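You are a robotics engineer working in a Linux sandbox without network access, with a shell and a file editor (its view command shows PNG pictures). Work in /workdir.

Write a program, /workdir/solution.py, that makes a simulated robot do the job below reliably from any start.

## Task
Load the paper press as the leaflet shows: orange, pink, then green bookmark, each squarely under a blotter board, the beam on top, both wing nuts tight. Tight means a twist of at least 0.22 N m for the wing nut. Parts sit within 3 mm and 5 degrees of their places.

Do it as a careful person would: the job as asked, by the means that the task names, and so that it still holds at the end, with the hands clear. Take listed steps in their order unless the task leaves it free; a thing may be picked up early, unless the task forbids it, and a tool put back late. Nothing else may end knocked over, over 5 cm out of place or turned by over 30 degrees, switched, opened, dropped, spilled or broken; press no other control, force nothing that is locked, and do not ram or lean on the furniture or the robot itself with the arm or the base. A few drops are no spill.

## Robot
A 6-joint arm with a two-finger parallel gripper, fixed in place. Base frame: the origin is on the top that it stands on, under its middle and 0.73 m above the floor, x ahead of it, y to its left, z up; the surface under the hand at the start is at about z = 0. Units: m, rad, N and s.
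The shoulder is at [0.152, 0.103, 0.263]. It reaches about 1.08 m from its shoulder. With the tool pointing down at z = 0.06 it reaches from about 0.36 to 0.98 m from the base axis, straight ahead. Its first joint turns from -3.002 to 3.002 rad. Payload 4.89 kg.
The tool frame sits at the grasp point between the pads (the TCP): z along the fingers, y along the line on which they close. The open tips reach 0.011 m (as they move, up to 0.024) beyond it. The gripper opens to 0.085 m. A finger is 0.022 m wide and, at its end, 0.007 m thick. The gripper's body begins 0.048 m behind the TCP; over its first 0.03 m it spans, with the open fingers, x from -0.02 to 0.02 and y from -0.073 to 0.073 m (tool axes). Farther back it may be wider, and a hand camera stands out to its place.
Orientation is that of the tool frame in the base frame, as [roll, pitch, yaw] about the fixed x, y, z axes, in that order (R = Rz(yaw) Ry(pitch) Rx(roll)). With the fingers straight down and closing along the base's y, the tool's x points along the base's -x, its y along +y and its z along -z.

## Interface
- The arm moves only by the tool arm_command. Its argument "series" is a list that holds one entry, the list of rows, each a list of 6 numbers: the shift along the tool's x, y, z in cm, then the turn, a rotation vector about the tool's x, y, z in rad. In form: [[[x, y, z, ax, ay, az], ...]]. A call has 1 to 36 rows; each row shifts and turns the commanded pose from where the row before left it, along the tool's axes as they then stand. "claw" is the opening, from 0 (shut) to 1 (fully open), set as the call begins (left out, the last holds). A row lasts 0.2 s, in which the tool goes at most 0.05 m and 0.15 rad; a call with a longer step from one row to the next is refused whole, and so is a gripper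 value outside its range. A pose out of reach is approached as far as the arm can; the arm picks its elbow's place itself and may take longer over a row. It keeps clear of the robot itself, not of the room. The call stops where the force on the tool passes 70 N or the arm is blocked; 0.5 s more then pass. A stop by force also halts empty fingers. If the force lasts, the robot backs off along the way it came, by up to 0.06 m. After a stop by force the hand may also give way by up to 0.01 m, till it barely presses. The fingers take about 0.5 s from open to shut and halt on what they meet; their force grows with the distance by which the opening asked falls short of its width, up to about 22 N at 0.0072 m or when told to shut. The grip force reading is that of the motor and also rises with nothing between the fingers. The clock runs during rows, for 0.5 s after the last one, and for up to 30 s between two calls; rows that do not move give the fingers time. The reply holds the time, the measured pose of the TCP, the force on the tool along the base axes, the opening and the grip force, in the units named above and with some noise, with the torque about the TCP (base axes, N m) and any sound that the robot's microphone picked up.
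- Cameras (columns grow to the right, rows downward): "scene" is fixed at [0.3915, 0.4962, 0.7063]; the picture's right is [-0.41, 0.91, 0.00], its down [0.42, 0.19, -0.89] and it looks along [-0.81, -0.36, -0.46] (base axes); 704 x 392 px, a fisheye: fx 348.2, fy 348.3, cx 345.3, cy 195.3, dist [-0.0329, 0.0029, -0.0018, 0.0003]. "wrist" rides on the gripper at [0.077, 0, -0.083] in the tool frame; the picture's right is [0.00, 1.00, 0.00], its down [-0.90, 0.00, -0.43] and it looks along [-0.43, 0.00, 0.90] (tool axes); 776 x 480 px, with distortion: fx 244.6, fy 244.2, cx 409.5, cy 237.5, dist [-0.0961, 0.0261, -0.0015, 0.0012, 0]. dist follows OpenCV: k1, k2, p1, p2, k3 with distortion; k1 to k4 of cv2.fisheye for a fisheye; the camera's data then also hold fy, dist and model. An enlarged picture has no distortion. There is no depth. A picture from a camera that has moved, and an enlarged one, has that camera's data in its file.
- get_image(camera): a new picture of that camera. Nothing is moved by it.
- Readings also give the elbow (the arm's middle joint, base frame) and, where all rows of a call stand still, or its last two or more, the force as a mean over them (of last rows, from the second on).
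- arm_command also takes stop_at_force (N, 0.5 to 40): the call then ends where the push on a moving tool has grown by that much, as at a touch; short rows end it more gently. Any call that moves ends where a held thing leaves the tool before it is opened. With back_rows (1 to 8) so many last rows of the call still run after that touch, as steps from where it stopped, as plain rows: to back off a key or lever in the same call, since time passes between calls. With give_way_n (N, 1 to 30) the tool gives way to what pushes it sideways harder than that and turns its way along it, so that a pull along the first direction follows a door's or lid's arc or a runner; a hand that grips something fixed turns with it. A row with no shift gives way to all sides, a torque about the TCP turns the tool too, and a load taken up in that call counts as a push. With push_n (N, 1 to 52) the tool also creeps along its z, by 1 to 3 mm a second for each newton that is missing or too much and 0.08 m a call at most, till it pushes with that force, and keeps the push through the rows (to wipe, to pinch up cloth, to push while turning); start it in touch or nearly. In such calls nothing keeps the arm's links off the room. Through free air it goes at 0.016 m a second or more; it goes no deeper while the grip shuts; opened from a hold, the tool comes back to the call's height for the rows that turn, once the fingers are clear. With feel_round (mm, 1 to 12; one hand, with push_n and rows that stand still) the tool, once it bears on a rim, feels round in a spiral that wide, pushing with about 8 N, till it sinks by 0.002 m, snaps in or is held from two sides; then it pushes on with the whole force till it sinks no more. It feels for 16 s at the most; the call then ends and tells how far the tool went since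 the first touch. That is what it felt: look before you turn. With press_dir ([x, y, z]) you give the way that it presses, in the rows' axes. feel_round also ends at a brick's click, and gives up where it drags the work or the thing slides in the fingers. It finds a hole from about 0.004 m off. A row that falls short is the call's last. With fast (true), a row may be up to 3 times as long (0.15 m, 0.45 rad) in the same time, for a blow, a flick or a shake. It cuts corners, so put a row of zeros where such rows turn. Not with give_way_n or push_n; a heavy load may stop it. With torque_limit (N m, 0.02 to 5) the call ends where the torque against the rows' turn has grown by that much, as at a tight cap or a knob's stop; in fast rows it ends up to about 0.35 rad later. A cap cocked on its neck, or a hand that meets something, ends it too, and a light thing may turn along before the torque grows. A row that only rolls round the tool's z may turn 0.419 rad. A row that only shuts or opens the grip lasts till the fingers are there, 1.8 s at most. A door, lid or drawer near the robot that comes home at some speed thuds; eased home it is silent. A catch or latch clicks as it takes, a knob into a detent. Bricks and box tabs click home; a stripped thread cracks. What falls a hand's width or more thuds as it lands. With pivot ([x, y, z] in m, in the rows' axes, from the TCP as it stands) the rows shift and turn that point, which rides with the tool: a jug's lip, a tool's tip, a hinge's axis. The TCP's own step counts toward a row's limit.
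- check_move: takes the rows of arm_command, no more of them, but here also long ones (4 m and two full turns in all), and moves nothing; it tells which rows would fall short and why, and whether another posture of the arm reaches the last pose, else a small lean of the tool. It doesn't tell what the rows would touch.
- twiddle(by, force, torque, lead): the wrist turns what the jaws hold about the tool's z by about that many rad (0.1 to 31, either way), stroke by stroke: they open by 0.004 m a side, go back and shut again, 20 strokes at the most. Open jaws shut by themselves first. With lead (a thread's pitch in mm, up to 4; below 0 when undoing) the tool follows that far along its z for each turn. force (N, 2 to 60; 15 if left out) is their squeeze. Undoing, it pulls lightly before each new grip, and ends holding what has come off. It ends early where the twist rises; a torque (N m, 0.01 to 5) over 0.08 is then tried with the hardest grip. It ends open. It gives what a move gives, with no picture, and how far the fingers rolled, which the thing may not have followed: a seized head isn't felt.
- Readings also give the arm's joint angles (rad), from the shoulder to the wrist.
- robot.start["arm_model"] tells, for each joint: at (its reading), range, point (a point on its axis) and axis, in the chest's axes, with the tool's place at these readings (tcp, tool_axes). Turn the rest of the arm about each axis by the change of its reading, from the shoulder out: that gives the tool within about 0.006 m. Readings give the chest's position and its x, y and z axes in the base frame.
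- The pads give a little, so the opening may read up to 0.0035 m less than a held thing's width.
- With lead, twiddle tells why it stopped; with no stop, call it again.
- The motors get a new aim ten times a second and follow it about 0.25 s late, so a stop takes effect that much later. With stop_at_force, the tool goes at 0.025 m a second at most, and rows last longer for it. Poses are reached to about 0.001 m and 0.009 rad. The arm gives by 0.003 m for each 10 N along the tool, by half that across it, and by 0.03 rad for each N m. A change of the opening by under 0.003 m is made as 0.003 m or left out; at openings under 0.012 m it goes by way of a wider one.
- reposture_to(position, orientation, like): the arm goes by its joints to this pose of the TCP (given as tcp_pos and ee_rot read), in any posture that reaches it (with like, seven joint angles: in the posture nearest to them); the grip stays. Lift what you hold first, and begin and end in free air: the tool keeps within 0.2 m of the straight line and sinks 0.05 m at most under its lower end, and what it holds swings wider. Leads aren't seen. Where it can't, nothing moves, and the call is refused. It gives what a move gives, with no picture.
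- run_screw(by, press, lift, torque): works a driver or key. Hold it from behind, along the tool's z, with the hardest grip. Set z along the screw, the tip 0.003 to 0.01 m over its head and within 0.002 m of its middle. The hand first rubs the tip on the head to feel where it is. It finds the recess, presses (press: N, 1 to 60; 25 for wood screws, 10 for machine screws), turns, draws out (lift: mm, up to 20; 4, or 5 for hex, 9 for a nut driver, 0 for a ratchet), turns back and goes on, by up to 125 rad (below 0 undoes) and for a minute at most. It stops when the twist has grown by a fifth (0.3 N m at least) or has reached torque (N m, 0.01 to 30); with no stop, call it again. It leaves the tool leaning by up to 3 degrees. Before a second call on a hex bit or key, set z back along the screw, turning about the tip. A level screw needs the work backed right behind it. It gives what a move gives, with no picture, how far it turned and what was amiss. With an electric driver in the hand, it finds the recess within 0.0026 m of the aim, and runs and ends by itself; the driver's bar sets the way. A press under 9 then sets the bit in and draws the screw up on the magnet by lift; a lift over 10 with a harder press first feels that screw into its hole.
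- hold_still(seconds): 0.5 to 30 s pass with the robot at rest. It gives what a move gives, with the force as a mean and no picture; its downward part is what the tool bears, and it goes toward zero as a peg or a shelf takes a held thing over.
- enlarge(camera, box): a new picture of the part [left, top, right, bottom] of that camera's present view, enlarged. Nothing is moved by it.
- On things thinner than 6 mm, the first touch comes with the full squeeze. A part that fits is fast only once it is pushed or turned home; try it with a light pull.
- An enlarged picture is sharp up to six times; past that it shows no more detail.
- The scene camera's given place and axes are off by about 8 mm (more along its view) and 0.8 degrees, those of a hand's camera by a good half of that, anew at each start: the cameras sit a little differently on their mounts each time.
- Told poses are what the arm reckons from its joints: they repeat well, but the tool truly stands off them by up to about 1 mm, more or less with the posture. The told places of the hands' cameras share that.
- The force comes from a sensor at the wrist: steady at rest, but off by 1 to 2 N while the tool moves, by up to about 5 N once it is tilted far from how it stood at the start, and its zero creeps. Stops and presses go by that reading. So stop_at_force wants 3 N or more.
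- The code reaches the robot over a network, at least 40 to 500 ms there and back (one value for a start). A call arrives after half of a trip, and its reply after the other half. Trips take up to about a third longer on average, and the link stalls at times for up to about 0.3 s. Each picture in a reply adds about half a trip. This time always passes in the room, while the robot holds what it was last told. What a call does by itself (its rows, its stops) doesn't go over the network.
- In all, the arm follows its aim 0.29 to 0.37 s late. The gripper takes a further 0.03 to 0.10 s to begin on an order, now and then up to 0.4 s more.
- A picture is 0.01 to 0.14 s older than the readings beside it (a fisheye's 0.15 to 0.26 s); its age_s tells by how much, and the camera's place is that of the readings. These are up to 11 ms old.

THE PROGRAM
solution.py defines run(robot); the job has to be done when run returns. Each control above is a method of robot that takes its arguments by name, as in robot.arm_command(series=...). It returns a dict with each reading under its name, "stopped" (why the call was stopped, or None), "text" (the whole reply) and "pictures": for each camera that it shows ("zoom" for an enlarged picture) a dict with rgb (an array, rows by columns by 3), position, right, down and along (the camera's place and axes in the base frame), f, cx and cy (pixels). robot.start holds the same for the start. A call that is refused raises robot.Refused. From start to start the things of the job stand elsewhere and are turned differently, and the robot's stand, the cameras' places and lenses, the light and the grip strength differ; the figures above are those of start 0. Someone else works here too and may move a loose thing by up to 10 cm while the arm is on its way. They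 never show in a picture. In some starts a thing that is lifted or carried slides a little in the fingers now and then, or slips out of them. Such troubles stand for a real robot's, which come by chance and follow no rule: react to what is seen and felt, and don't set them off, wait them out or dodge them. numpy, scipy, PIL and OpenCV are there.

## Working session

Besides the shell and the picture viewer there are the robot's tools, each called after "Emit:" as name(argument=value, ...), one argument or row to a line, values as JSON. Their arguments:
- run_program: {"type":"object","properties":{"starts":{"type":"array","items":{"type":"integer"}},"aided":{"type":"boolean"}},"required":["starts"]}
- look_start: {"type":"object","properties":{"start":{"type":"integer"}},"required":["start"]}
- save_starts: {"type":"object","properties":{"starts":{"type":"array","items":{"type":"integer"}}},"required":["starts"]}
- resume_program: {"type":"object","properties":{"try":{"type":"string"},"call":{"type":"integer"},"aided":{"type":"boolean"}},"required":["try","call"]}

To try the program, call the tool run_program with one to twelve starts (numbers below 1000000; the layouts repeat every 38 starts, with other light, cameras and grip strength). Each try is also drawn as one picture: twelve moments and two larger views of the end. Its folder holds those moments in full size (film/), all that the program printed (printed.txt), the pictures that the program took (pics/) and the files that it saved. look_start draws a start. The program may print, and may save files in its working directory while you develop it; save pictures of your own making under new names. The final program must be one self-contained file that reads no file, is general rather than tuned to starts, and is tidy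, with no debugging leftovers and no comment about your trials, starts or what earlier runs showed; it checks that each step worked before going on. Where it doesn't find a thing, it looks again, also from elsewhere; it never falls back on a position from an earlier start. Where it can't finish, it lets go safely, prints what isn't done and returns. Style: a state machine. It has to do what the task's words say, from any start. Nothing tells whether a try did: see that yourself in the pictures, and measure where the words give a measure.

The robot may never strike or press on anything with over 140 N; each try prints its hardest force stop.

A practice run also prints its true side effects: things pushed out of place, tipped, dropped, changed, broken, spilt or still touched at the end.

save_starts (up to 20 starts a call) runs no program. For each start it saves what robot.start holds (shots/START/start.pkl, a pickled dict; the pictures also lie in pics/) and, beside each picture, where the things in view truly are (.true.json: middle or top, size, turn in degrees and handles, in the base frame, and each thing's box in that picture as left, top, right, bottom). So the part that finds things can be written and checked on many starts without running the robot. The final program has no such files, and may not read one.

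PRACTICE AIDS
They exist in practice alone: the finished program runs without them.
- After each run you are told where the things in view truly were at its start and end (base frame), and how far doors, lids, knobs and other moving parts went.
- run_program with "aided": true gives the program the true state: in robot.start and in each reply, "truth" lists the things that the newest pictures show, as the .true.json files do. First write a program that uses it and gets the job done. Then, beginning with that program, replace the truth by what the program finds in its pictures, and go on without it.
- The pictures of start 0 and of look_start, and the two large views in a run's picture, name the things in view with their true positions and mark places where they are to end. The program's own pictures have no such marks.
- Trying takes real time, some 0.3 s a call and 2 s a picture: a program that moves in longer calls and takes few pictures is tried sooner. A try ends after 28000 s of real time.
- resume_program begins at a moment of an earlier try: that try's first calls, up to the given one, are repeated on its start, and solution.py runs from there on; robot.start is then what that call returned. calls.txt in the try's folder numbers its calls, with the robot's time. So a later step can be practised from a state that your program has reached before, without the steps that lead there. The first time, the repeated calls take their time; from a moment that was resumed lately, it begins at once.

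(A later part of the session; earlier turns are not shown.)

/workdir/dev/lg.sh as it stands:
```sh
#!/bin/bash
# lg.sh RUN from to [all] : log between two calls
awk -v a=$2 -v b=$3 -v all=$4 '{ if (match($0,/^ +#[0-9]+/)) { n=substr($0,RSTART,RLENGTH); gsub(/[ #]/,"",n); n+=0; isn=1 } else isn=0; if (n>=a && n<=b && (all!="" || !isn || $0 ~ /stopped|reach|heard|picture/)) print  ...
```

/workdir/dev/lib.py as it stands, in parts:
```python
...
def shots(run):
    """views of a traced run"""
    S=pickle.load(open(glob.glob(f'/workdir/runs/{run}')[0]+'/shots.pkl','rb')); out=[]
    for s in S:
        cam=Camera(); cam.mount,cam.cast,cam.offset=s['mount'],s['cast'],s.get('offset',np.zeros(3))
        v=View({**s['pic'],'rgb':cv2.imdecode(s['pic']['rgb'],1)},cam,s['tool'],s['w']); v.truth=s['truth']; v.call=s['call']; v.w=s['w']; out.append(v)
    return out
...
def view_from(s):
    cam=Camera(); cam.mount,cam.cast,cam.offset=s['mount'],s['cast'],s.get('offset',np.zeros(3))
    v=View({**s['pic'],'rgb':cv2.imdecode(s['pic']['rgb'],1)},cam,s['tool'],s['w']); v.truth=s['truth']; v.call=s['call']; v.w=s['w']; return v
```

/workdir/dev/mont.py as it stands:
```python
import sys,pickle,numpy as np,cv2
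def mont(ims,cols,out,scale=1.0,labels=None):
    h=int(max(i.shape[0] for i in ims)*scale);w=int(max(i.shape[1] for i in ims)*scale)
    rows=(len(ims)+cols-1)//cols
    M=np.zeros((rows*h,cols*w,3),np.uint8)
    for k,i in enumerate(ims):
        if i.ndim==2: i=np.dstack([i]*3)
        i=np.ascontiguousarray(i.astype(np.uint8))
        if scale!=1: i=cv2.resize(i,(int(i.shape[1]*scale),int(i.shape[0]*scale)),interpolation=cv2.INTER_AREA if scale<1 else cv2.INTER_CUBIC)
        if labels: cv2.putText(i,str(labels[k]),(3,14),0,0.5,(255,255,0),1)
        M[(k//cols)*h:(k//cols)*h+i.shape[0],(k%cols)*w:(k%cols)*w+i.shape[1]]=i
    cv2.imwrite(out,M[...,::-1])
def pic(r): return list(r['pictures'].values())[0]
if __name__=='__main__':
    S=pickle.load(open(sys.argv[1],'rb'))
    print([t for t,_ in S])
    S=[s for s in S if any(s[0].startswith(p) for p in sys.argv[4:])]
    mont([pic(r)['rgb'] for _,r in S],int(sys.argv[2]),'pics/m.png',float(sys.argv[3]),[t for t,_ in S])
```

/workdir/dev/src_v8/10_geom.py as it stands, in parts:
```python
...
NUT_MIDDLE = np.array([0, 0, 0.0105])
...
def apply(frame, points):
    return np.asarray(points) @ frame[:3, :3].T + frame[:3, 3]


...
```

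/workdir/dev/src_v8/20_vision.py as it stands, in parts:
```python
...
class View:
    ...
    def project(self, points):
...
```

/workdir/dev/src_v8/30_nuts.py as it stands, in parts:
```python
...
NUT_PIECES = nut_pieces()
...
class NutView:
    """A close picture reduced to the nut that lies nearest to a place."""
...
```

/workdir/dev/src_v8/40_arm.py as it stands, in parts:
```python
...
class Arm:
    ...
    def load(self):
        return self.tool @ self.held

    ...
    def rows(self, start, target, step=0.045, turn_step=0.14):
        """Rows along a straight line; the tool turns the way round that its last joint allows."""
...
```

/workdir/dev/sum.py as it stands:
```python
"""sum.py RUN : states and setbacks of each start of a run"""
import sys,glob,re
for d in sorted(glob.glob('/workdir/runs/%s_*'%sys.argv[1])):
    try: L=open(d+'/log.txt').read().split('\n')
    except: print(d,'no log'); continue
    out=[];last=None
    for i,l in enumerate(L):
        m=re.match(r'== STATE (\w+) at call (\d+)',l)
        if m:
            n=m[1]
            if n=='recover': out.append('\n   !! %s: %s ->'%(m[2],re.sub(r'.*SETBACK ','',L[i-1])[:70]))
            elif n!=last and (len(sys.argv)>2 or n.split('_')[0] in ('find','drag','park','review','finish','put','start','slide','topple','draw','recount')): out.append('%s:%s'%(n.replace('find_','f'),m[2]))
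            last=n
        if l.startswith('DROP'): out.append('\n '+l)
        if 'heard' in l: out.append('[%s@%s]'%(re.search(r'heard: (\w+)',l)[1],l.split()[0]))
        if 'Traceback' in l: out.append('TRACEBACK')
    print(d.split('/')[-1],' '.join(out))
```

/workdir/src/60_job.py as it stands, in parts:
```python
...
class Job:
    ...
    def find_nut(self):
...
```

Emit:
run_program(
  starts=[342,343,344,345,346,347,348,349,350,351,354,360],
  aided=true,
)

```text
start 342: the program ran to its end; ended at 1054 s after 674 calls; force stops 0; side effects: none; picture: runs/072_start342/film.png
truly, at the start (base frame, m): press base middle [0.252, -0.547, 0.046], turned -87.0 degrees; orange bookmark middle [0.302, -0.27, 0.017], turned -78.0 degrees; blotter board middle [0.208, -0.827, 0.02], turned -88.0 degrees; pink bookmark middle [0.383, -0.253, 0.017], turned -78.0 degrees; blotter board middle [0.29, -0.824, 0.02], turned -88.0 degrees; green bookmark middle [0.222, -0.288, 0.017], turned -78.0 degrees; blotter board middle [0.372, -0.821, 0.02], turned -88.0 degrees; press beam middle [0.416, -0.512, 0.017], turned -85.0 degrees; wing nut middle [0.352, -0.667, 0.009], turned -85.0 degrees; wing nut middle [0.09, -0.628, 0.009], turned -162.0 degrees; beam rest middle [0.387, -0.514, 0.008], turned -85.0 degrees; blotter rest middle [0.29, -0.824, 0.008], turned -88.0 degrees; press leaflet middle [0.57, -0.558, 0.133], turned -91.0 degrees; bookmark rest middle [0.302, -0.27, 0.008], turned -78.0 degrees
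truly, at the end (base frame, m): press base middle [0.262, -0.529, 0.046], turned -92.0 degrees; blotter board middle [0.261, -0.529, 0.036], turned -92.0 degrees; blotter board middle [0.262, -0.529, 0.046], turned -92.0 degrees; green bookmark middle [0.145, -0.482, 0.001], turned 58.0 degrees; blotter board middle [0.372, -0.821, 0.02], turned -88.0 degrees; press beam middle [0.416, -0.512, 0.017], turned -85.0 degrees; wing nut middle [0.028, -0.528, 0.008], turned -148.0 degrees; wing nut middle [0.04, -0.681, 0.011], turned -92.0 degrees; beam rest middle [0.387, -0.514, 0.008], turned -85.0 degrees; bookmark rest middle [0.298, -0.271, 0.008], turned -78.0 degrees; blotter rest middle [0.29, -0.824, 0.008], turned -88.0 degrees; press leaflet middle [0.57, -0.558, 0.133], turned -91.0 degrees
Setback: the fingers did not get a wing nut
Setback: the fingers did not get a wing nut
Setback: the fingers did not get a wing nut
Setback: the fingers did not get a wing nut
Setback: the fingers did not get a wing nut
Setback: the fingers did not get a wing nut
Setback: the fingers did not get a wing nut
Setback: the fingers did not get a wing nut
Setback: the held part slipped out of the fingers
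Setback: the held part slipped out of the fingers
Setback: the held part slipped out of the fingers
Setback: the held part slipped out of the fingers
Setback: the held part slipped out of the fingers
Setback: the held part slipped out of the fingers
Setback: a pose was not reached
Setback: a pose was not reached
Setback: the held part slipped out of the fingers
Setback: the hand met something on its way
Not done: lay the green bookmark, lay the blotter board, lay the beam, put a wing nut on its stud, put a wing nut on its stud, tighten the wing nuts

start 343: the program ran to its end; ended at 629 s after 404 calls; force stops 0; side effects: none; picture: runs/072_start343/film.png
truly, at the start (base frame, m): press base middle [0.242, -0.544, 0.046], turned -92.0 degrees; orange bookmark middle [0.317, -0.272, 0.017], turned -94.0 degrees; blotter board middle [0.228, -0.818, 0.02], turned -87.0 degrees; pink bookmark middle [0.399, -0.277, 0.017], turned -94.0 degrees; blotter board middle [0.31, -0.814, 0.02], turned -87.0 degrees; green bookmark middle [0.235, -0.266, 0.017], turned -94.0 degrees; blotter board middle [0.392, -0.81, 0.02], turned -87.0 degrees; press beam middle [0.415, -0.53, 0.017], turned -90.0 degrees; wing nut middle [0.145, -0.603, 0.009], turned -23.0 degrees; wing nut middle [0.117, -0.386, 0.009], turned -23.0 degrees; press leaflet middle [0.556, -0.534, 0.133], turned -89.0 degrees; beam rest middle [0.385, -0.53, 0.008], turned -90.0 degrees; bookmark rest middle [0.317, -0.272, 0.008], turned -94.0 degrees; blotter rest middle [0.31, -0.814, 0.008], turned -87.0 degrees
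truly, at the end (base frame, m): press base middle [0.242, -0.544, 0.046], turned -92.0 degrees; blotter board middle [0.242, -0.544, 0.036], turned -92.0 degrees; blotter board middle [0.242, -0.544, 0.046], turned -92.0 degrees; blotter board middle [0.242, -0.544, 0.056], turned -92.0 degrees; press beam middle [0.242, -0.545, 0.069], turned -92.0 degrees; wing nut middle [0.06, -0.526, 0.011], turned -177.0 degrees; wing nut middle [0.062, -0.608, 0.011], turned -177.0 degrees; beam rest middle [0.385, -0.53, 0.008], turned -90.0 degrees; blotter rest middle [0.31, -0.814, 0.008], turned -87.0 degrees; press leaflet middle [0.556, -0.534, 0.133], turned -89.0 degrees; bookmark rest middle [0.317, -0.272, 0.008], turned -94.0 degrees
Setback: the held part slipped out of the fingers
Setback: the held part slipped out of the fingers
Setback: the held part slipped out of the fingers
Setback: the held part slipped out of the fingers
Setback: the held part slipped out of the fingers
Setback: the held part slipped out of the fingers
Setback: the held part slipped out of the fingers
STACKED

start 344: the program ran to its end; ended at 833 s after 499 calls; force stops 0; side effects: none; picture: runs/072_start344/film.png
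truly, at the start (base frame, m): press base middle [0.245, -0.53, 0.046], turned -90.0 degrees; orange bookmark middle [0.292, -0.28, 0.017], turned -91.0 degrees; blotter board middle [0.215, -0.817, 0.02], turned -83.0 degrees; pink bookmark middle [0.374, -0.281, 0.017], turned -91.0 degrees; blotter board middle [0.296, -0.808, 0.02], turned -83.0 degrees; green bookmark middle [0.21, -0.278, 0.017], turned -91.0 degrees; blotter board middle [0.378, -0.798, 0.02], turned -83.0 degrees; press beam middle [0.415, -0.53, 0.017], turned -90.0 degrees; wing nut middle [0.333, -0.402, 0.009], turned 52.0 degrees; wing nut middle [0.302, -0.628, 0.009], turned 91.0 degrees; blotter rest middle [0.296, -0.808, 0.008], turned -83.0 degrees; beam rest middle [0.385, -0.53, 0.008], turned -90.0 degrees
truly, at the end (base frame, m): press base middle [0.245, -0.53, 0.046], turned -90.0 degrees; blotter board middle [0.245, -0.531, 0.036], turned -90.0 degrees; blotter board middle [0.245, -0.53, 0.046], turned -90.0 degrees; blotter board middle [0.246, -0.531, 0.056], turned -90.0 degrees; press beam middle [0.245, -0.531, 0.069], turned -90.0 degrees; wing nut middle [0.061, -0.605, 0.011], turned 158.0 degrees; wing nut middle [0.06, -0.525, 0.011], turned -14.0 degrees; beam rest middle [0.385, -0.53, 0.008], turned -90.0 degrees; blotter rest middle [0.296, -0.808, 0.008], turned -83.0 degrees; bookmark rest middle [0.288, -0.281, 0.008], turned -91.0 degrees; press leaflet middle [0.56, -0.55, 0.133], turned -91.0 degrees
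Setback: the held part slipped out of the fingers
Setback: the held part slipped out of the fingers
Setback: the held part slipped out of the fingers
Setback: the fingers came down on something at the pink bookmark
Setback: the held part slipped out of the fingers
Setback: the pink bookmark is out of reach
Setback: the held part slipped out of the fingers
Setback: the held part slipped out of the fingers
Setback: the held part slipped out of the fingers
Setback: the held part slipped out of the fingers
Setback: the held part slipped out of the fingers
STACKED

start 345: the program ran to its end; ended at 718 s after 498 calls; force stops 0; side effects: none; picture: runs/072_start345/film.png
truly, at the start (base frame, m): press base middle [0.246, -0.53, 0.046], turned -87.0 degrees; orange bookmark middle [0.296, -0.27, 0.017], turned -77.0 degrees; blotter board middle [0.227, -0.846, 0.02], turned -79.0 degrees; pink bookmark middle [0.376, -0.251, 0.017], turned -77.0 degrees; blotter board middle [0.308, -0.831, 0.02], turned -79.0 degrees; green bookmark middle [0.216, -0.289, 0.017], turned -77.0 degrees; blotter board middle [0.388, -0.816, 0.02], turned -79.0 degrees; press beam middle [0.415, -0.53, 0.017], turned -90.0 degrees; wing nut middle [0.351, -0.439, 0.017], turned 69.0 degrees; wing nut middle [0.131, -0.556, 0.009], turned 4.0 degrees
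truly, at the end (base frame, m): press base middle [0.246, -0.53, 0.046], turned -87.0 degrees; blotter board middle [0.246, -0.53, 0.056], turned -87.0 degrees; press beam middle [0.246, -0.53, 0.069], turned -87.0 degrees; wing nut middle [0.059, -0.603, 0.011], turned -178.0 degrees; wing nut middle [0.089, -0.472, 0.011], turned -115.0 degrees; beam rest middle [0.386, -0.53, 0.008], turned -90.0 degrees; press leaflet middle [0.565, -0.509, 0.133], turned -91.0 degrees; blotter rest middle [0.308, -0.831, 0.008], turned -79.0 degrees
Setback: the fingers did not get a wing nut
Setback: the held part slipped out of the fingers
Setback: the held part slipped out of the fingers
Setback: the held part slipped out of the fingers
Setback: the held part slipped out of the fingers
Setback: the held part slipped out of the fingers
Setback: the held part slipped out of the fingers
Setback: the held part slipped out of the fingers
Setback: the held part slipped out of the fingers
Setback: the held part slipped out of the fingers
Setback: the held part slipped out of the fingers
Setback: the held part slipped out of the fingers
STACKED

start 346: the program ran to its end; ended at 695 s after 478 calls; force stops 0; side effects: none; picture: runs/072_start346/film.png
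truly, at the start (base frame, m): press base middle [0.241, -0.599, 0.046], turned -90.0 degrees; orange bookmark middle [0.302, -0.33, 0.017], turned -103.0 degrees; blotter board middle [0.214, -0.861, 0.02], turned -95.0 degrees; pink bookmark middle [0.381, -0.349, 0.017], turned -103.0 degrees; blotter board middle [0.296, -0.869, 0.02], turned -95.0 degrees; green bookmark middle [0.222, -0.311, 0.017], turned -103.0 degrees; blotter board middle [0.377, -0.877, 0.02], turned -95.0 degrees; press beam middle [0.415, -0.58, 0.017], turned -90.0 degrees; wing nut middle [0.314, -0.588, 0.009], turned 103.0 degrees; wing nut middle [0.152, -0.652, 0.009], turned -65.0 degrees
truly, at the end (base frame, m): press base middle [0.241, -0.599, 0.046], turned -90.0 degrees; blotter board middle [0.242, -0.599, 0.036], turned -90.0 degrees; blotter board middle [0.241, -0.599, 0.046], turned -90.0 degrees; blotter board middle [0.241, -0.598, 0.056], turned -90.0 degrees; press beam middle [0.241, -0.6, 0.069], turned -90.0 degrees; wing nut middle [0.063, -0.608, 0.011], turned -176.0 degrees; wing nut middle [0.061, -0.523, 0.011], turned 179.0 degrees; beam rest middle [0.385, -0.58, 0.008], turned -90.0 degrees; blotter rest middle [0.296, -0.869, 0.008], turned -95.0 degrees; press leaflet middle [0.571, -0.58, 0.133], turned -91.0 degrees
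Setback: the held part slipped out of the fingers
Setback: the held part slipped out of the fingers
Setback: the held part slipped out of the fingers
Setback: the fingers did not get the pink bookmark
Setback: the held part slipped out of the fingers
Setback: the held part slipped out of the fingers
Setback: the fingers did not get the green bookmark
Setback: the held part slipped out of the fingers
Setback: the held part slipped out of the fingers
STACKED

start 347: the program ran to its end; ended at 655 s after 494 calls; force stops 0; side effects: none; picture: runs/072_start347/film.png
truly, at the start (base frame, m): press base middle [0.245, -0.53, 0.046], turned -90.0 degrees; orange bookmark middle [0.292, -0.274, 0.017], turned -87.0 degrees; blotter board middle [0.223, -0.803, 0.02], turned -82.0 degrees; pink bookmark middle [0.374, -0.27, 0.017], turned -87.0 degrees; blotter board middle [0.304, -0.792, 0.02], turned -82.0 degrees; green bookmark middle [0.21, -0.277, 0.017], turned -87.0 degrees; blotter board middle [0.386, -0.782, 0.02], turned -82.0 degrees; press beam middle [0.415, -0.53, 0.017], turned -90.0 degrees; wing nut middle [0.316, -0.472, 0.009], turned -81.0 degrees; wing nut middle [0.158, -0.496, 0.009], turned 18.0 degrees; bookmark rest middle [0.292, -0.274, 0.008], turned -87.0 degrees; beam rest middle [0.385, -0.53, 0.008], turned -90.0 degrees; press leaflet middle [0.568, -0.54, 0.133], turned -88.0 degrees
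truly, at the end (base frame, m): press base middle [0.245, -0.53, 0.046], turned -90.0 degrees; blotter board middle [0.246, -0.53, 0.036], turned -90.0 degrees; blotter board middle [0.245, -0.53, 0.046], turned -90.0 degrees; blotter board middle [0.245, -0.529, 0.056], turned -90.0 degrees; press beam middle [0.246, -0.53, 0.069], turned -90.0 degrees; wing nut middle [0.059, -0.523, 0.011], turned -179.0 degrees; wing nut middle [0.061, -0.607, 0.011], turned -178.0 degrees; beam rest middle [0.385, -0.53, 0.008], turned -90.0 degrees; blotter rest middle [0.304, -0.793, 0.008], turned -82.0 degrees; bookmark rest middle [0.292, -0.274, 0.008], turned -87.0 degrees; press leaflet middle [0.568, -0.54, 0.133], turned -88.0 degrees
Setback: the held part slipped out of the fingers
Setback: the held part slipped out of the fingers
Setback: the held part slipped out of the fingers
Setback: the held part slipped out of the fingers
Setback: the held part slipped out of the fingers
Setback: the held part slipped out of the fingers
Setback: the held part slipped out of the fingers
Setback: the held part slipped out of the fingers
Setback: a pose was not reached
Setback: the held part slipped out of the fingers
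Setback: the held part slipped out of the fingers
STACKED

start 348: the program ran to its end; ended at 746 s after 503 calls; force stops 0; side effects: none; picture: runs/072_start348/film.png
truly, at the start (base frame, m): press base middle [0.245, -0.48, 0.046], turned -90.0 degrees; orange bookmark middle [0.319, -0.24, 0.017], turned -98.0 degrees; blotter board middle [0.241, -0.762, 0.02], turned -92.0 degrees; pink bookmark middle [0.4, -0.251, 0.017], turned -98.0 degrees; blotter board middle [0.323, -0.765, 0.02], turned -92.0 degrees; green bookmark middle [0.238, -0.229, 0.017], turned -98.0 degrees; blotter board middle [0.405, -0.768, 0.02], turned -92.0 degrees; press beam middle [0.415, -0.48, 0.017], turned -90.0 degrees; wing nut middle [0.119, -0.385, 0.009], turned 102.0 degrees; wing nut middle [0.34, -0.585, 0.017], turned 150.0 degrees; bookmark rest middle [0.319, -0.24, 0.008], turned -98.0 degrees; press leaflet middle [0.571, -0.458, 0.133], turned -92.0 degrees; beam rest middle [0.385, -0.48, 0.008], turned -90.0 degrees; orange t-shirt middle [0.301, 0.103, 0.036], its own corners (two of the hem, then the upper outer ends) [[0.305, 0.024, 0.005], [0.297, 0.096, 0.005], [0.399, 0.152, 0.005], [0.224, 0.048, 0.005]], the middle of its top edge [0.324, 0.187, 0.009], 21% lying open; shirt basket middle [0.31, 0.1, 0.043], turned 0.0 degrees
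truly, at the end (base frame, m): press base middle [0.245, -0.48, 0.046], turned -90.0 degrees; blotter board middle [0.245, -0.48, 0.056], turned -90.0 degrees; press beam middle [0.245, -0.481, 0.069], turned -90.0 degrees; wing nut middle [0.06, -0.524, 0.011], turned 179.0 degrees; wing nut middle [0.06, -0.604, 0.011], turned 180.0 degrees; beam rest middle [0.385, -0.48, 0.008], turned -90.0 degrees; bookmark rest middle [0.322, -0.243, 0.008], turned -98.0 degrees; blotter rest middle [0.323, -0.765, 0.008], turned -92.0 degrees; press leaflet middle [0.571, -0.458, 0.133], turned -92.0 degrees
Setback: the held part slipped out of the fingers
Setback: the fingers did not get the orange bookmark
Setback: the fingers did not get the orange bookmark
Setback: the fingers did not get the orange bookmark
Setback: the held part slipped out of the fingers
Setback: the held part slipped out of the fingers
Setback: the held part slipped out of the fingers
Setback: the held part slipped out of the fingers
Setback: the held part slipped out of the fingers
Setback: the held part slipped out of the fingers
Setback: the held part slipped out of the fingers
Setback: the held part slipped out of the fingers
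STACKED

start 349: the program ran to its end; ended at 736 s after 494 calls; force stops 0; side effects: none; picture: runs/072_start349/film.png
truly, at the start (base frame, m): press base middle [0.245, -0.53, 0.046], turned -90.0 degrees; orange bookmark middle [0.32, -0.274, 0.017], turned -90.0 degrees; blotter board middle [0.238, -0.819, 0.02], turned -94.0 degrees; pink bookmark middle [0.402, -0.274, 0.017], turned -90.0 degrees; blotter board middle [0.32, -0.824, 0.02], turned -94.0 degrees; green bookmark middle [0.238, -0.274, 0.017], turned -90.0 degrees; blotter board middle [0.401, -0.83, 0.02], turned -94.0 degrees; press beam middle [0.415, -0.53, 0.017], turned -90.0 degrees; wing nut middle [0.118, -0.581, 0.009], turned 132.0 degrees; wing nut middle [0.038, -0.641, 0.009], turned 144.0 degrees; press leaflet middle [0.562, -0.53, 0.133], turned -89.0 degrees; beam rest middle [0.385, -0.53, 0.008], turned -90.0 degrees; bookmark rest middle [0.32, -0.274, 0.008], turned -90.0 degrees
truly, at the end (base frame, m): press base middle [0.245, -0.529, 0.046], turned -90.0 degrees; blotter board middle [0.245, -0.53, 0.036], turned -90.0 degrees; blotter board middle [0.246, -0.529, 0.046], turned -90.0 degrees; blotter board middle [0.245, -0.529, 0.056], turned -90.0 degrees; press beam middle [0.246, -0.53, 0.069], turned -90.0 degrees; wing nut middle [0.091, -0.452, 0.011], turned 179.0 degrees; wing nut middle [0.061, -0.526, 0.011], turned 163.0 degrees; beam rest middle [0.385, -0.53, 0.008], turned -90.0 degrees; press leaflet middle [0.562, -0.53, 0.133], turned -89.0 degrees; bookmark rest middle [0.32, -0.274, 0.008], turned -90.0 degrees; blotter rest middle [0.319, -0.824, 0.008], turned -94.0 degrees
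Setback: the held part slipped out of the fingers
Setback: the held part slipped out of the fingers
Setback: the held part slipped out of the fingers
Setback: the held part slipped out of the fingers
Setback: the fingers came down on something at the pink bookmark
Setback: the held part slipped out of the fingers
Setback: the held part slipped out of the fingers
Setback: the held part slipped out of the fingers
Setback: the held part slipped out of the fingers
STACKED

start 350: the program ran to its end; ended at 577 s after 411 calls; force stops 0; side effects: none; picture: runs/072_start350/film.png
truly, at the start (base frame, m): press base middle [0.248, -0.485, 0.046], turned -92.0 degrees; orange bookmark middle [0.324, -0.231, 0.017], turned -86.0 degrees; blotter board middle [0.234, -0.772, 0.02], turned -92.0 degrees; pink bookmark middle [0.406, -0.225, 0.017], turned -86.0 degrees; blotter board middle [0.316, -0.774, 0.02], turned -92.0 degrees; green bookmark middle [0.242, -0.237, 0.017], turned -86.0 degrees; blotter board middle [0.398, -0.777, 0.02], turned -92.0 degrees; press beam middle [0.415, -0.48, 0.017], turned -90.0 degrees; wing nut middle [0.338, -0.615, 0.009], turned -55.0 degrees; wing nut middle [0.111, -0.535, 0.009], turned 155.0 degrees; beam rest middle [0.385, -0.48, 0.008], turned -90.0 degrees; bookmark rest middle [0.324, -0.231, 0.008], turned -86.0 degrees; press leaflet middle [0.568, -0.453, 0.133], turned -92.0 degrees
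truly, at the end (base frame, m): press base middle [0.248, -0.485, 0.046], turned -92.0 degrees; blotter board middle [0.248, -0.485, 0.056], turned -92.0 degrees; press beam middle [0.248, -0.485, 0.069], turned -92.0 degrees; wing nut middle [0.02, -0.607, 0.011], turned 162.0 degrees; wing nut middle [0.089, -0.437, 0.009], turned 163.0 degrees; beam rest middle [0.385, -0.48, 0.008], turned -90.0 degrees; blotter rest middle [0.316, -0.775, 0.008], turned -92.0 degrees; bookmark rest middle [0.324, -0.231, 0.008], turned -86.0 degrees; press leaflet middle [0.568, -0.453, 0.133], turned -92.0 degrees
Setback: the held part slipped out of the fingers
Setback: the held part slipped out of the fingers
Setback: the held part slipped out of the fingers
Setback: the held part slipped out of the fingers
Setback: the held part slipped out of the fingers
Setback: the fingers came down on something at the green bookmark
Setback: the held part slipped out of the fingers
Setback: the held part slipped out of the fingers
STACKED

start 351: the program ran to its end; ended at 800 s after 531 calls; force stops 0; side effects: none; picture: runs/072_start351/film.png
truly, at the start (base frame, m): press base middle [0.245, -0.53, 0.046], turned -90.0 degrees; orange bookmark middle [0.289, -0.285, 0.017], turned -87.0 degrees; blotter board middle [0.238, -0.793, 0.02], turned -96.0 degrees; pink bookmark middle [0.371, -0.28, 0.017], turned -87.0 degrees; blotter board middle [0.319, -0.802, 0.02], turned -96.0 degrees; green bookmark middle [0.207, -0.289, 0.017], turned -87.0 degrees; blotter board middle [0.401, -0.811, 0.02], turned -96.0 degrees; press beam middle [0.417, -0.508, 0.017], turned -87.0 degrees; wing nut middle [0.137, -0.475, 0.009], turned -80.0 degrees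; wing nut middle [0.325, -0.525, 0.009], turned 121.0 degrees
truly, at the end (base frame, m): press base middle [0.245, -0.53, 0.046], turned -90.0 degrees; blotter board middle [0.245, -0.53, 0.036], turned -90.0 degrees; blotter board middle [0.245, -0.53, 0.056], turned -90.0 degrees; press beam middle [0.245, -0.53, 0.069], turned -90.0 degrees; wing nut middle [0.06, -0.525, 0.011], turned -177.0 degrees; wing nut middle [0.315, -0.503, 0.011], turned -82.0 degrees; beam rest middle [0.39, -0.51, 0.008], turned -87.0 degrees; bookmark rest middle [0.286, -0.285, 0.008], turned -87.0 degrees; blotter rest middle [0.319, -0.802, 0.008], turned -96.0 degrees; press leaflet middle [0.565, -0.518, 0.133], turned -91.0 degrees
Setback: the held part slipped out of the fingers
Setback: the held part slipped out of the fingers
Setback: the orange bookmark is out of reach
Setback: the held part slipped out of the fingers
Setback: the held part slipped out of the fingers
Setback: the held part slipped out of the fingers
Setback: the fingers came down on something at the pink bookmark
Setback: the fingers did not get the pink bookmark
Setback: the pink bookmark is out of reach
Setback: the held part slipped out of the fingers
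Setback: the held part slipped out of the fingers
Setback: the held part slipped out of the fingers
Setback: the held part slipped out of the fingers
STACKED

start 354: the program ran to its end; ended at 577 s after 422 calls; force stops 0; side effects: none; picture: runs/072_start354/film.png
truly, at the start (base frame, m): press base middle [0.245, -0.43, 0.046], turned -90.0 degrees; orange bookmark middle [0.29, -0.186, 0.017], turned -86.0 degrees; blotter board middle [0.245, -0.715, 0.02], turned -89.0 degrees; pink bookmark middle [0.372, -0.181, 0.017], turned -86.0 degrees; blotter board middle [0.327, -0.714, 0.02], turned -89.0 degrees; green bookmark middle [0.208, -0.191, 0.017], turned -86.0 degrees; blotter board middle [0.409, -0.713, 0.02], turned -89.0 degrees; press beam middle [0.415, -0.43, 0.017], turned -90.0 degrees; wing nut middle [0.113, -0.503, 0.009], turned 173.0 degrees; wing nut middle [0.337, -0.57, 0.011], turned -174.0 degrees
truly, at the end (base frame, m): press base middle [0.247, -0.43, 0.046], turned -91.0 degrees; blotter board middle [0.247, -0.431, 0.036], turned -91.0 degrees; blotter board middle [0.247, -0.43, 0.046], turned -91.0 degrees; blotter board middle [0.247, -0.43, 0.056], turned -91.0 degrees; press beam middle [0.247, -0.431, 0.069], turned -91.0 degrees; wing nut middle [0.059, -0.524, 0.011], turned -178.0 degrees; wing nut middle [0.337, -0.57, 0.011], turned -174.0 degrees; beam rest middle [0.385, -0.43, 0.008], turned -90.0 degrees; bookmark rest middle [0.29, -0.186, 0.008], turned -86.0 degrees; blotter rest middle [0.327, -0.714, 0.008], turned -89.0 degrees; press leaflet middle [0.565, -0.413, 0.133], turned -90.0 degrees
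Setback: the held part slipped out of the fingers
Setback: the held part slipped out of the fingers
Setback: the held part slipped out of the fingers
Setback: the held part slipped out of the fingers
Setback: the held part slipped out of the fingers
Setback: the held part slipped out of the fingers
Setback: the held part slipped out of the fingers
STACKED

start 360: the program ran to its end; ended at 853 s after 522 calls; force stops 0; side effects: none; picture: runs/072_start360/film.png
truly, at the start (base frame, m): press base middle [0.245, -0.53, 0.046], turned -90.0 degrees; orange bookmark middle [0.315, -0.285, 0.017], turned -90.0 degrees; blotter board middle [0.229, -0.819, 0.02], turned -88.0 degrees; pink bookmark middle [0.397, -0.285, 0.017], turned -90.0 degrees; blotter board middle [0.311, -0.817, 0.02], turned -88.0 degrees; green bookmark middle [0.233, -0.285, 0.017], turned -90.0 degrees; blotter board middle [0.393, -0.814, 0.02], turned -88.0 degrees; press beam middle [0.417, -0.52, 0.017], turned -88.0 degrees; wing nut middle [0.319, -0.608, 0.009], turned -130.0 degrees; wing nut middle [0.145, -0.359, 0.009], turned -20.0 degrees; press leaflet middle [0.564, -0.52, 0.133], turned -89.0 degrees; bookmark rest middle [0.315, -0.285, 0.008], turned -90.0 degrees; beam rest middle [0.387, -0.521, 0.008], turned -88.0 degrees
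truly, at the end (base frame, m): press base middle [0.245, -0.53, 0.046], turned -90.0 degrees; blotter board middle [0.246, -0.53, 0.056], turned -90.0 degrees; press beam middle [0.245, -0.531, 0.069], turned -90.0 degrees; wing nut middle [0.061, -0.607, 0.011], turned 136.0 degrees; wing nut middle [0.059, -0.529, 0.011], turned -113.0 degrees; beam rest middle [0.388, -0.521, 0.008], turned -88.0 degrees; bookmark rest middle [0.315, -0.286, 0.008], turned -90.0 degrees; blotter rest middle [0.311, -0.817, 0.008], turned -88.0 degrees; press leaflet middle [0.564, -0.52, 0.133], turned -89.0 degrees
Setback: the fingers did not get a wing nut
Setback: the held part slipped out of the fingers
Setback: the held part slipped out of the fingers
Setback: the held part slipped out of the fingers
Setback: the held part slipped out of the fingers
Setback: the held part slipped out of the fingers
Setback: the fingers came down on something at the pink bookmark
Setback: the held part slipped out of the fingers
Setback: the held part slipped out of the fingers
Setback: the held part slipped out of the fingers
Setback: the held part slipped out of the fingers
Setback: the held part slipped out of the fingers
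STACKED
```

```bash
cd /workdir; python dev/sum.py 072 | sed -n '/start342/,/start343/p' | cut -c1-330; cat > dev/lq.sh <<'EOF'
#!/bin/bash
bash /workdir/dev/lg.sh $1 $2 $3 $4 | grep -v -E "^> (recover|release|take_|find_|drag_|topple_|check_|lay_|carry_part|park_|put_fing)|< (release|recover|shove|take_part|find_part|drag_part|way_clear|put_fing|topple)|! (take_part|carry|shove|drag_part|topple_part)|picture|== STATE recover" | sed 's/stops so far.*70 N//' | cut -c1-${W:-150}
EOF
bash dev/lq.sh 072_start342 26 135 | grep -v unreachable | head -70
```

```text
072_start342 fpress:0 fnut:26 
   !! 37: the fingers did not get a wing nut -> fnut:39 
   !! 58: the fingers did not get a wing nut -> fnut:60 park_nut:86 fnut:93 
   !! 105: the fingers did not get a wing nut -> fnut:107 
   !! 119: the fingers did not get a wing nut -> fnut:121 
   !! 133: the fingers did not get a wing nut -> fnut:135 drag_nut:141 fnut:147 
   !! 166: the fingers did not get a wing nut -> fnut:168 
   !! 180: the fingers did not get a wing nut -> fnut:182 
   !! 194: the fingers did not get a wing nut -> fpart:196 drag_part:207 fpart:213 
 DROP 0 orange row 7/12 (135.7 -445.7 47.4|-0.0 0.0 92.6) 
   !! 232: the held part slipped out of the fingers -> fpart:234 fpart:269 
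   !! 284: the held part slipped out of the fingers -> fpart:286 fpart:315 
 DROP 2 pink row 7/14 (132.5 -378.1 57.0|0.2 -0.4 92.7) 
   !! 332: the held part slipped out of the fingers -> fpart:334 fpart:358 
 DROP 3 board row 7/12 (144.5 -648.1 65.2|0.0 -0.3 92.6) 
   !! 374: the held part slipped out of the fingers -> fpart:376 fpart:405 
 DROP 4 green row 4/11 (132.3 -370.7 67.6|-0.1 0.3 92.9) 
   !! 422: the held part slipped out of the fingers -> fpart:424 
   !! 437: the held part slipped out of the fingers -> fpart:439 
   !! 457: a pose was not reached -> put_back:457 review_stack:463 fpart:465 
   !! 480: a pose was not reached -> put_back:480 
   !! 482: the held part slipped out of the fingers -> fpart:484 topple_part:493 fpart:500 topple_part:509 
   !! 512: the hand met something on its way -> fpart:514 topple_part:523 fpart:530 topple_part:539 fpart:547 topple_part:556 fpart:563 topple_part:572 fpart:580 topple_part:589 fpart:596 topple_part:605 fpart:613 topple_part:622 fpart:629 topple_part:638 fpart:646 topple_part:655 fpart:663
072_start343 fpress:0 fnut:26 park_nut:39 fnut:46 park_nut:65 fnut:72 fpart:78 
 < inspect (415.9 -511.4 23.3|0.0 0.0 94.6)  (0.5s)
 < survey choose  (10.5s)
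== STATE find_nut at call 26
> inspect_nut [  90. -628.   12.]
 < fit_nut Fit(92.4 -637.9 7.5|20.4 -119.5 -117.9) s0.77 seen1.00 [0.88 0.69 0.76]  (1.3s)
 < find_nut (92.4 -637.9 7.5|20.4 -119.5 -117.9)  (2.0s)
 < inspect_nut (92.4 -637.9 7.5|20.4 -119.5 -117.9)  (2.1s)
 < find_nut take_nut  (2.1s)
== STATE take_nut at call 32
 ! take_nut SETBACK the fingers did not get a wing nut
== STATE find_nut at call 39
> inspect_nut [  89. -628.    7.]
 < fit_nut None  (1.1s)
 < find_nut None  (1.7s)
 < brass_spots [[  23. -668.   12.]]  (0.0s)
 < brass_spots [[  35. -646.   42.]]  (0.0s)
 < fit_nut Fit(35.2 -673.3 7.4|8.9 -106.3 -93.6) s0.70 seen1.00 [0.9  0.62 0.61]  (1.4s)
 < find_nut (35.2 -673.3 7.4|8.9 -106.3 -93.6)  (2.0s)
 < inspect_nut (35.2 -673.3 7.4|8.9 -106.3 -93.6)  (4.0s)
 < find_nut take_nut  (4.0s)
== STATE take_nut at call 52
 #56 t98.2 (24.8 -657.5 21.2|0.2 -0.1 122.1) w47.3 g0.1 F[-0.1 -0.1  1.3] Tz-0.010 q6 -0.82 stopped in row 8: FORCE
 #58 t100.4 (25.0 -657.3 22.7|0.1 -0.2 122.1) w34.3 g0.1 F[0.6 0.1 1.2] Tz0.010 q6 -0.82
 ! take_nut SETBACK the fingers did not get a wing nut
== STATE find_nut at call 60
> inspect_nut [  30. -664.    7.]
 < find_nut (39.3 -680.7 -0.1|0.0 0.0 -92.2)  (0.3s)
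 < brass_spots [[  40. -676.   12.]]  (0.0s)
 < brass_spots [[  38. -660.   42.]]  (0.0s)
 < find_nut (39.4 -680.8 -1.0|0.0 0.0 -92.2)  (0.2s)
 < inspect_nut (39.4 -680.8 -1.0|0.0 0.0 -92.2)  (0.8s)
 < find_nut choose  (0.8s)
== STATE find_nut at call 73
> inspect_nut [ 352. -666.   12.]
 < fit_nut Fit(362.4 -666.2 8.2|73.2 -65.5 -66.9) s0.79 seen1.00 [0.56 0.88 0.87]  (1.9s)
 < find_nut (362.4 -666.2 8.2|73.2 -65.5 -66.9)  (2.7s)
 < inspect_nut (362.4 -666.2 8.2|73.2 -65.5 -66.9)  (2.8s)
 < find_nut take_nut  (2.8s)
== STATE take_nut at call 79
 < take_nut park_nut tips False stands False span 0.0221 (351.4 -667.1 24.4|0.0 0.0 94.6) (0.8s)
== STATE park_nut at call 86
 #90 t145.8 (59.7 -520.2 27.2|-0.0 -0.2 -0.1) w18.5 g31.9 F[ 0.5 -0.1  1. ] Tz0.000 q6 1.31 stopped in row 7: FORCE
 < park_nut find_nut  (0.0s)
== STATE find_nut at call 93
> inspect_nut [  60. -520.   11.]
 < fit_nut Fit(62.6 -529.7 7.1|-23.1 -116.6 -115.0) s0.74 seen1.00 [0.9  0.61 0.75]  (1.3s)
 < find_nut (62.6 -529.7 7.1|-23.1 -116.6 -115.0)  (1.8s)
 < inspect_nut (62.6 -529.7 7.1|-23.1 -116.6 -115.0)  (2.0s)
 < find_nut take_nut  (2.0s)
== STATE take_nut at call 99
 #103 t165.9 (63.1 -511.3 21.0|0.1 0.1 88.8) w48.3 g0.1 F[ 0.  -0.3  1.1] Tz0.000 q6 -0.24 stopped in row 8: FORCE
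 #105 t168.2 (63.1 -511.2 22.9|0.0 -0.2 88.9) w34.3 g0.7 F[0.6 0.4 2.2] Tz0.010 q6 -0.24
 ! take_nut SETBACK the fingers did not get a wing nut
== STATE find_nut at call 107
> inspect_nut [  63. -519.    7.]
 < fit_nut Fit(61.2 -532.6 7.4|11.5 -103.6 -93.5) s0.61 seen1.00 [0.67 0.58 0.6 ]  (1.9s)
 < find_nut (61.2 -532.6 7.4|11.5 -103.6 -93.5)  (2.7s)
 < inspect_nut (61.2 -532.6 7.4|11.5 -103.6 -93.5)  (2.9s)
 < find_nut take_nut  (2.9s)
== STATE take_nut at call 113
 #117 t187.1 (51.0 -517.4 21.2|-0.3 0.2 125.5) w47.3 g0.4 F[ 0.  -0.5  1.7] Tz0.010 q6 -0.90 stopped in row 8: FORCE
 #119 t189.4 (51.0 -517.5 22.9|-0.2 0.2 125.5) w32.9 g0.1 F[0.2 0.7 2.4] Tz-0.010 q6 -0.90
 ! take_nut SETBACK the fingers did not get a wing nut
== STATE find_nut at call 121
> inspect_nut [  55. -524.    8.]
 < fit_nut Fit(56.4 -534.1 6.3|13.2 -102.3 -93.2) s0.75 seen1.00 [0.79 0.68 0.79]  (1.7s)
 < find_nut (56.4 -534.1 6.3|13.2 -102.3 -93.2)  (2.2s)
 < inspect_nut (56.4 -534.1 6.3|13.2 -102.3 -93.2)  (2.3s)
 < find_nut take_nut  (2.3s)
== STATE take_nut at call 127
```

```bash
cd /workdir && cat src/30_nuts.py; grep -n "picture" runs/072_start342/log.txt | sed -n '10,40p' | awk '{printf "%s:%s ", $2,$4}'
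```

```text
# ---------------------------------------------------------------- finding wing nuts

def nut_pieces():
    """The corners of the nut's three convex pieces: the hub and the two wings."""
    angles = np.arange(28) * np.pi / 14
    hub = [(r * np.cos(a), r * np.sin(a), z) for a in angles for r, z in ((HUB_R, 0), (HUB_R - 0.0003, HUB_H))]
    wings = [[(side * x, y, z) for x, z in WING for y in (-WING_T / 2, WING_T / 2)] for side in (-1, 1)]
    return [np.array(piece) for piece in (hub, *wings)]


NUT_PIECES = nut_pieces()
NUT_POINTS = np.vstack(NUT_PIECES)


class NutOutline:
    """The edge model of a nut: its silhouette, which depends on the view."""

    @staticmethod
    def seen_in(view, frame):
        scale = view.focal[0] * MM / apply(inverse(view.frame), frame[:3, 3])[2]
        corners = [view.project(apply(frame, piece)).astype(np.float32) for piece in NUT_PIECES]
        orders = [cv2.convexHull(c, returnPoints=False).ravel() for c in corners]
        points, normals, groups = [], [], []
        for k, (piece, flat, order) in enumerate(zip(NUT_PIECES, corners, orders)):
            ring = np.append(order, order[0])
            runs = np.diff(flat[ring], axis=0)
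            ends = np.append(0, np.cumsum(np.linalg.norm(runs, axis=1)))
            for at in np.arange(0.3 * scale, ends[-1], 1.2 * scale):
                i = np.searchsorted(ends, at) - 1
                share = (at - ends[i]) / (ends[i + 1] - ends[i])
                pixel = flat[ring[i]] + share * runs[i]
                if all(cv2.pointPolygonTest(corners[j][orders[j]], tuple(map(float, pixel)), True) < -0.7 * scale
                       for j in range(3) if j != k):
                    normal = unit(runs[i][::-1] * (1, -1))
                    points.append(piece[ring[i]] * (1 - share) + piece[ring[i + 1]] * share)
                    normals.append(normal * np.sign(normal @ (pixel - flat.mean(0))))
                    groups.append(k)
        points, normals = np.array(points), np.array(normals)
        return (points, view.project(apply(frame, points)), normals, np.full(len(points), scale),
                0.3 * scale * normals[:, ::-1] * (1, -1), np.full(len(points), STEP), np.array(groups))


def nut_top():
    """The edges of an upright nut that show from above: the hub's rim, the hole, the wings' ridges."""
    model = Edges()
    for start in (35, 215):
        rays = rays_at(np.radians(start + np.linspace(0, 110, 8)))
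        model.add(0.0089 * rays + HUB_H * Z, rays, STEP, 0.4)
    rays = rays_at(np.arange(14) * np.pi / 7)
    model.add(0.0042 * rays + HUB_H * Z, -rays, STEP, 0.3)
    ridge = MM * np.array([(12.5, 21.5), (14, 22), (15.5, 22), (17, 22), (18.5, 21.4)])
    for end, side in itertools.product((-1, 1), repeat=2):
        model.add([(end * x, side * 0.0017, z) for x, z in ridge], [side * Y] * len(ridge), STEP, 0.5)
    return model


NUT_TOP = nut_top()


def brass_map(view, scale):
    """How much each pixel looks like a nut (0 to 1): brass, or a small glare beside brass.
    scale gives the pixels for each mm."""
    rgb = cv2.GaussianBlur(view.rgb, (0, 0), np.clip(0.2 * scale, 0.7, 1.3))
    red, green, blue = np.moveaxis(view.colour(rgb), -1, 0)
    yellow = np.minimum(2 * green - red - blue, 0.6 * (red - blue))
    brass = np.clip((yellow - 0.13) / 0.2, 0, 1) * np.clip((0.62 - (red - green)) / 0.08, 0, 1)
    brass[view.hidden > 0] = 0
    glare = np.clip((rgb[..., :2].min(2) - 228) / 12, 0, 1) * (rgb[..., 2] <= rgb[..., 0] + 4)
    count, labels, stats, _ = cv2.connectedComponentsWithStats((glare > 0).astype(np.uint8))
    beside = np.bincount(labels[cv2.dilate(brass, np.ones((7, 7))) > 0.3], minlength=count) > 0
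    keep = beside & (stats[:, cv2.CC_STAT_AREA] < 520 * scale ** 2)
    return np.maximum(brass, glare * keep[labels]).astype(np.float32)


def brass_spots(view, middle, half, height):
    """Places where the picture shows a patch of brass of about a nut's size, the best first."""
    scale = view.focal[0] * MM / (view.frame[2, 3] - height)
    _, seen, points = view.from_above(middle, half, height, 0.002)
    brass = cv2.GaussianBlur(brass_map(view, scale), (0, 0), max(scale, 0.5))
    patch = view.sample(brass, view.project(points)) * seen
    area, wider = (4 * cv2.boxFilter(patch, -1, (n, n), normalize=False) for n in (19, 33))      # in square mm
    density = cv2.GaussianBlur(patch, (0, 0), 5)
    merit = np.minimum(area, 400) - 1.5 * (wider - area)
    peaks = (density == cv2.dilate(density, np.ones((15, 15)))) & (area > 60) & (area < 750) & (merit > -150)
    return list(points[peaks][np.argsort(-merit[peaks])][:6])


class NutView:
    """A close picture reduced to the nut that lies nearest to a place."""

    def __init__(self, view, place):
        self.scale = view.focal[0] * MM / apply(inverse(view.frame), place)[2]
        brass = brass_map(view, self.scale)
        gap = np.ones((int(1.2 * self.scale) | 1,) * 2, np.uint8)
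        joined = cv2.morphologyEx((brass > 0.5).astype(np.uint8), cv2.MORPH_CLOSE, gap)
        _, labels, stats, centres = cv2.connectedComponentsWithStats(joined)
        away = np.linalg.norm(centres - view.project(place), axis=1) / self.scale
        area = stats[:, cv2.CC_STAT_AREA] / self.scale ** 2
        merit = np.where((area > 40) & (area < 1300), area.clip(0, 300) - 8 * away, -np.inf)
        merit[0] = -np.inf
        self.valid = np.isfinite(merit.max())
        best = merit.argmax()
        near = (np.linalg.norm(centres - centres[best], axis=1) < 18 * self.scale) & (area > 10) & (area < 1300)
        near[0] = False
        self.mask = near[labels].astype(np.uint8)
        self.view = copy.copy(view)
        self.view.rgb = np.dstack([200 * np.maximum(brass, cv2.erode(joined, np.ones((3, 3))))] * 3)
        self.shrink = min(1.0, 1.5 / self.scale)
        self.small, self.blind = (cv2.resize(m, None, fx=self.shrink, fy=self.shrink, interpolation=cv2.INTER_AREA) > 0
                                  for m in (self.mask, view.hidden))
        self.centre = np.argwhere(self.mask)[:, ::-1].mean(0) if self.valid else None

    def overlap(self, frame, centred=False):
        """The share of the silhouette of a nut at this pose that matches the picture."""
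        drawn = np.zeros(self.small.shape, np.uint8)
        pixels = self.view.project(apply(frame, NUT_POINTS))
        if centred:
            pixels += self.centre - self.view.project(apply(frame, NUT_MIDDLE))
        corners = np.round(((pixels + 0.5) * self.shrink - 0.5) * 16).astype(np.int32)
        for piece in np.split(corners, np.cumsum([len(p) for p in NUT_PIECES])[:-1]):
            cv2.fillConvexPoly(drawn, cv2.convexHull(piece), 1, shift=4)
        drawn = (drawn > 0) & ~self.blind
        return (drawn & self.small).sum() / max((drawn | self.small).sum(), 1)


NUT_FREE = (0.01, 0.01, 0.01, 0.4, 0.4, 0.4)
UPRIGHT = (0.01, 0.01, 0.01, 0, 0, 0.2)


def fit_nut(close, seeds, freedom=NUT_FREE, reaches=(4, 3, 2, 1.5, 1, 0.7)):
    """The best fit of a nut to close pictures from these seeds, or None."""
    views = [c.view for c in close]
    fits = [Fit(views, NutOutline, seed, freedom, reaches) for seed in seeds]
    for fit in fits:
        fit.overlap = np.mean([c.overlap(fit.frame) for c in close])
    best = max(fits, key=lambda fit: fit.score + fit.overlap)
    return best if best.score > 0.55 and best.overlap > 0.55 else None


def find_nut(views, place):
    """The pose of the nut that two or more close pictures show near a place, however it lies; or None."""
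    close = [c for c in (NutView(view, place) for view in views) if c.valid]
    if len(close) < 2:
        return None
    place = place + robust_solve(
        lambda x: np.concatenate([c.view.project(place + x) - c.centre for c in close]), [0.03] * 3, 1e4)

    def likeliest(attitudes, count):
        turns = [turn(Z * yaw) @ turn(X * np.radians(tilt)) @ turn(Z * np.radians(spin))
                 for tilt, spins in attitudes for spin in spins for yaw in np.radians(np.arange(0, 360, 15))]
        guesses = [pose(place - rotation @ NUT_MIDDLE, rotation) for rotation in turns]
        return sorted(guesses, key=lambda guess: sum(c.overlap(guess, centred=True) for c in close))[-count:]

    for guess in likeliest([(0, (0, 7.5))], 8)[::-2]:
        upright = Fit(views, NUT_TOP, guess, UPRIGHT, (3, 2, 1.5, 1, 0.7))
        if upright.score > 0.72:
            return upright.frame
    fit = fit_nut(close, likeliest([(0, [0]), (30, (0, 45, 90, 135)), (60, (0, 30, 60, 90, 120, 150)), (180, [0]),
                                    (90, (-45, -22, 0, 22, 45, 90)), (120, (-25, 0, 25, 90)), (150, (0, 90))], 8))
    return None if fit is None else fit.frame
#20:9 #22:10 #24:11 #26:12 #28:13 #30:14 #32:15 #41:16 #43:17 #45:18 #46:19 #48:20 #50:21 #52:22 #62:23 #64:24 #66:25 #67:26 #69:27 #71:28 #73:29 #75:30 #77:31 #79:32 #95:33 #97:34 #99:35 #109:36 #111:37 #113:38 #123:39 
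```

```bash
cd /workdir && cat > dev/t_nv.py <<'EOF'
exec(open('/workdir/dev/lib.py').read())
run=sys.argv[1]; groups=[int(a) for a in sys.argv[2:]]
S=pickle.load(open(f'/workdir/runs/{run}/shots.pkl','rb')); rows=[]
for g in groups:
    V=[view_from(S[g+k]) for k in range(3)]
    place=V[2].tool[:3,3]-(0,.03,.125)
    T=[t for t in (V[0].truth or []) if t['name']=='wing nut']
    T=min(T,key=lambda t:np.linalg.norm(np.array(t['centre'])-place)) if T else None
    nut=find_nut(V,place); print(g,T and {k:T[k] for k in T if k in('centre','yaw','foot_top_z')}, None if nut is None else (np.round(apply(nut,NUT_MIDDLE)*1e3,1),np.round(nut[:3,0],2),np.round(nut[:3,2],2)))
    row=[]
    for v in V:
        im=np.clip(v.rgb,0,255).astype(np.uint8).copy()
        b=NutView(v,place).view.rgb.astype(np.uint8).copy()
        if nut is not None:
            for p in NUT_PIECES: cv2.polylines(b,[cv2.convexHull(np.round(v.project(apply(nut,p))).astype(np.int32))],True,(255,0,0),1)
        row+=[cv2.resize(x,(260,260)) for x in (im,b)]
    rows.append(np.hstack(row))
cv2.imwrite('/workdir/dev/view.png',np.vstack(rows)[...,::-1])
EOF
python dev/t_nv.py 072_start342 13 20 33 36 39
```

```text
13 {'centre': [0.09, -0.628, 0.009], 'yaw': -162.0, 'foot_top_z': [0.0, 0.018]} (array([  89.2, -627.9,    7.3]), array([-0.95, -0.3 , -0.03]), array([-0.3 ,  0.95, -0.02]))
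20 {'centre': [0.03, -0.664, 0.009], 'yaw': -148.0, 'foot_top_z': [-0.007, 0.024]} (array([  29.6, -664.4,    7.2]), array([-0.78, -0.49,  0.39]), array([-0.54,  0.84, -0.01]))
33 {'centre': [0.063, -0.519, 0.009], 'yaw': 179.0, 'foot_top_z': [-0.007, 0.024]} (array([  62.8, -519.2,    6.9]), array([-0.93,  0.02,  0.37]), array([ 0.01,  1.  , -0.02]))
36 {'centre': [0.055, -0.524, 0.009], 'yaw': -145.0, 'foot_top_z': [-0.007, 0.024]} (array([  55.1, -524. ,    7.6]), array([-0.75, -0.54,  0.38]), array([-0.57,  0.82,  0.02]))
39 {'centre': [0.05, -0.526, 0.009], 'yaw': -143.0, 'foot_top_z': [-0.007, 0.024]} (array([  50.2, -525.7,    6.6]), array([-0.74, -0.56,  0.37]), array([-0.59,  0.8 ,  0.03]))
```

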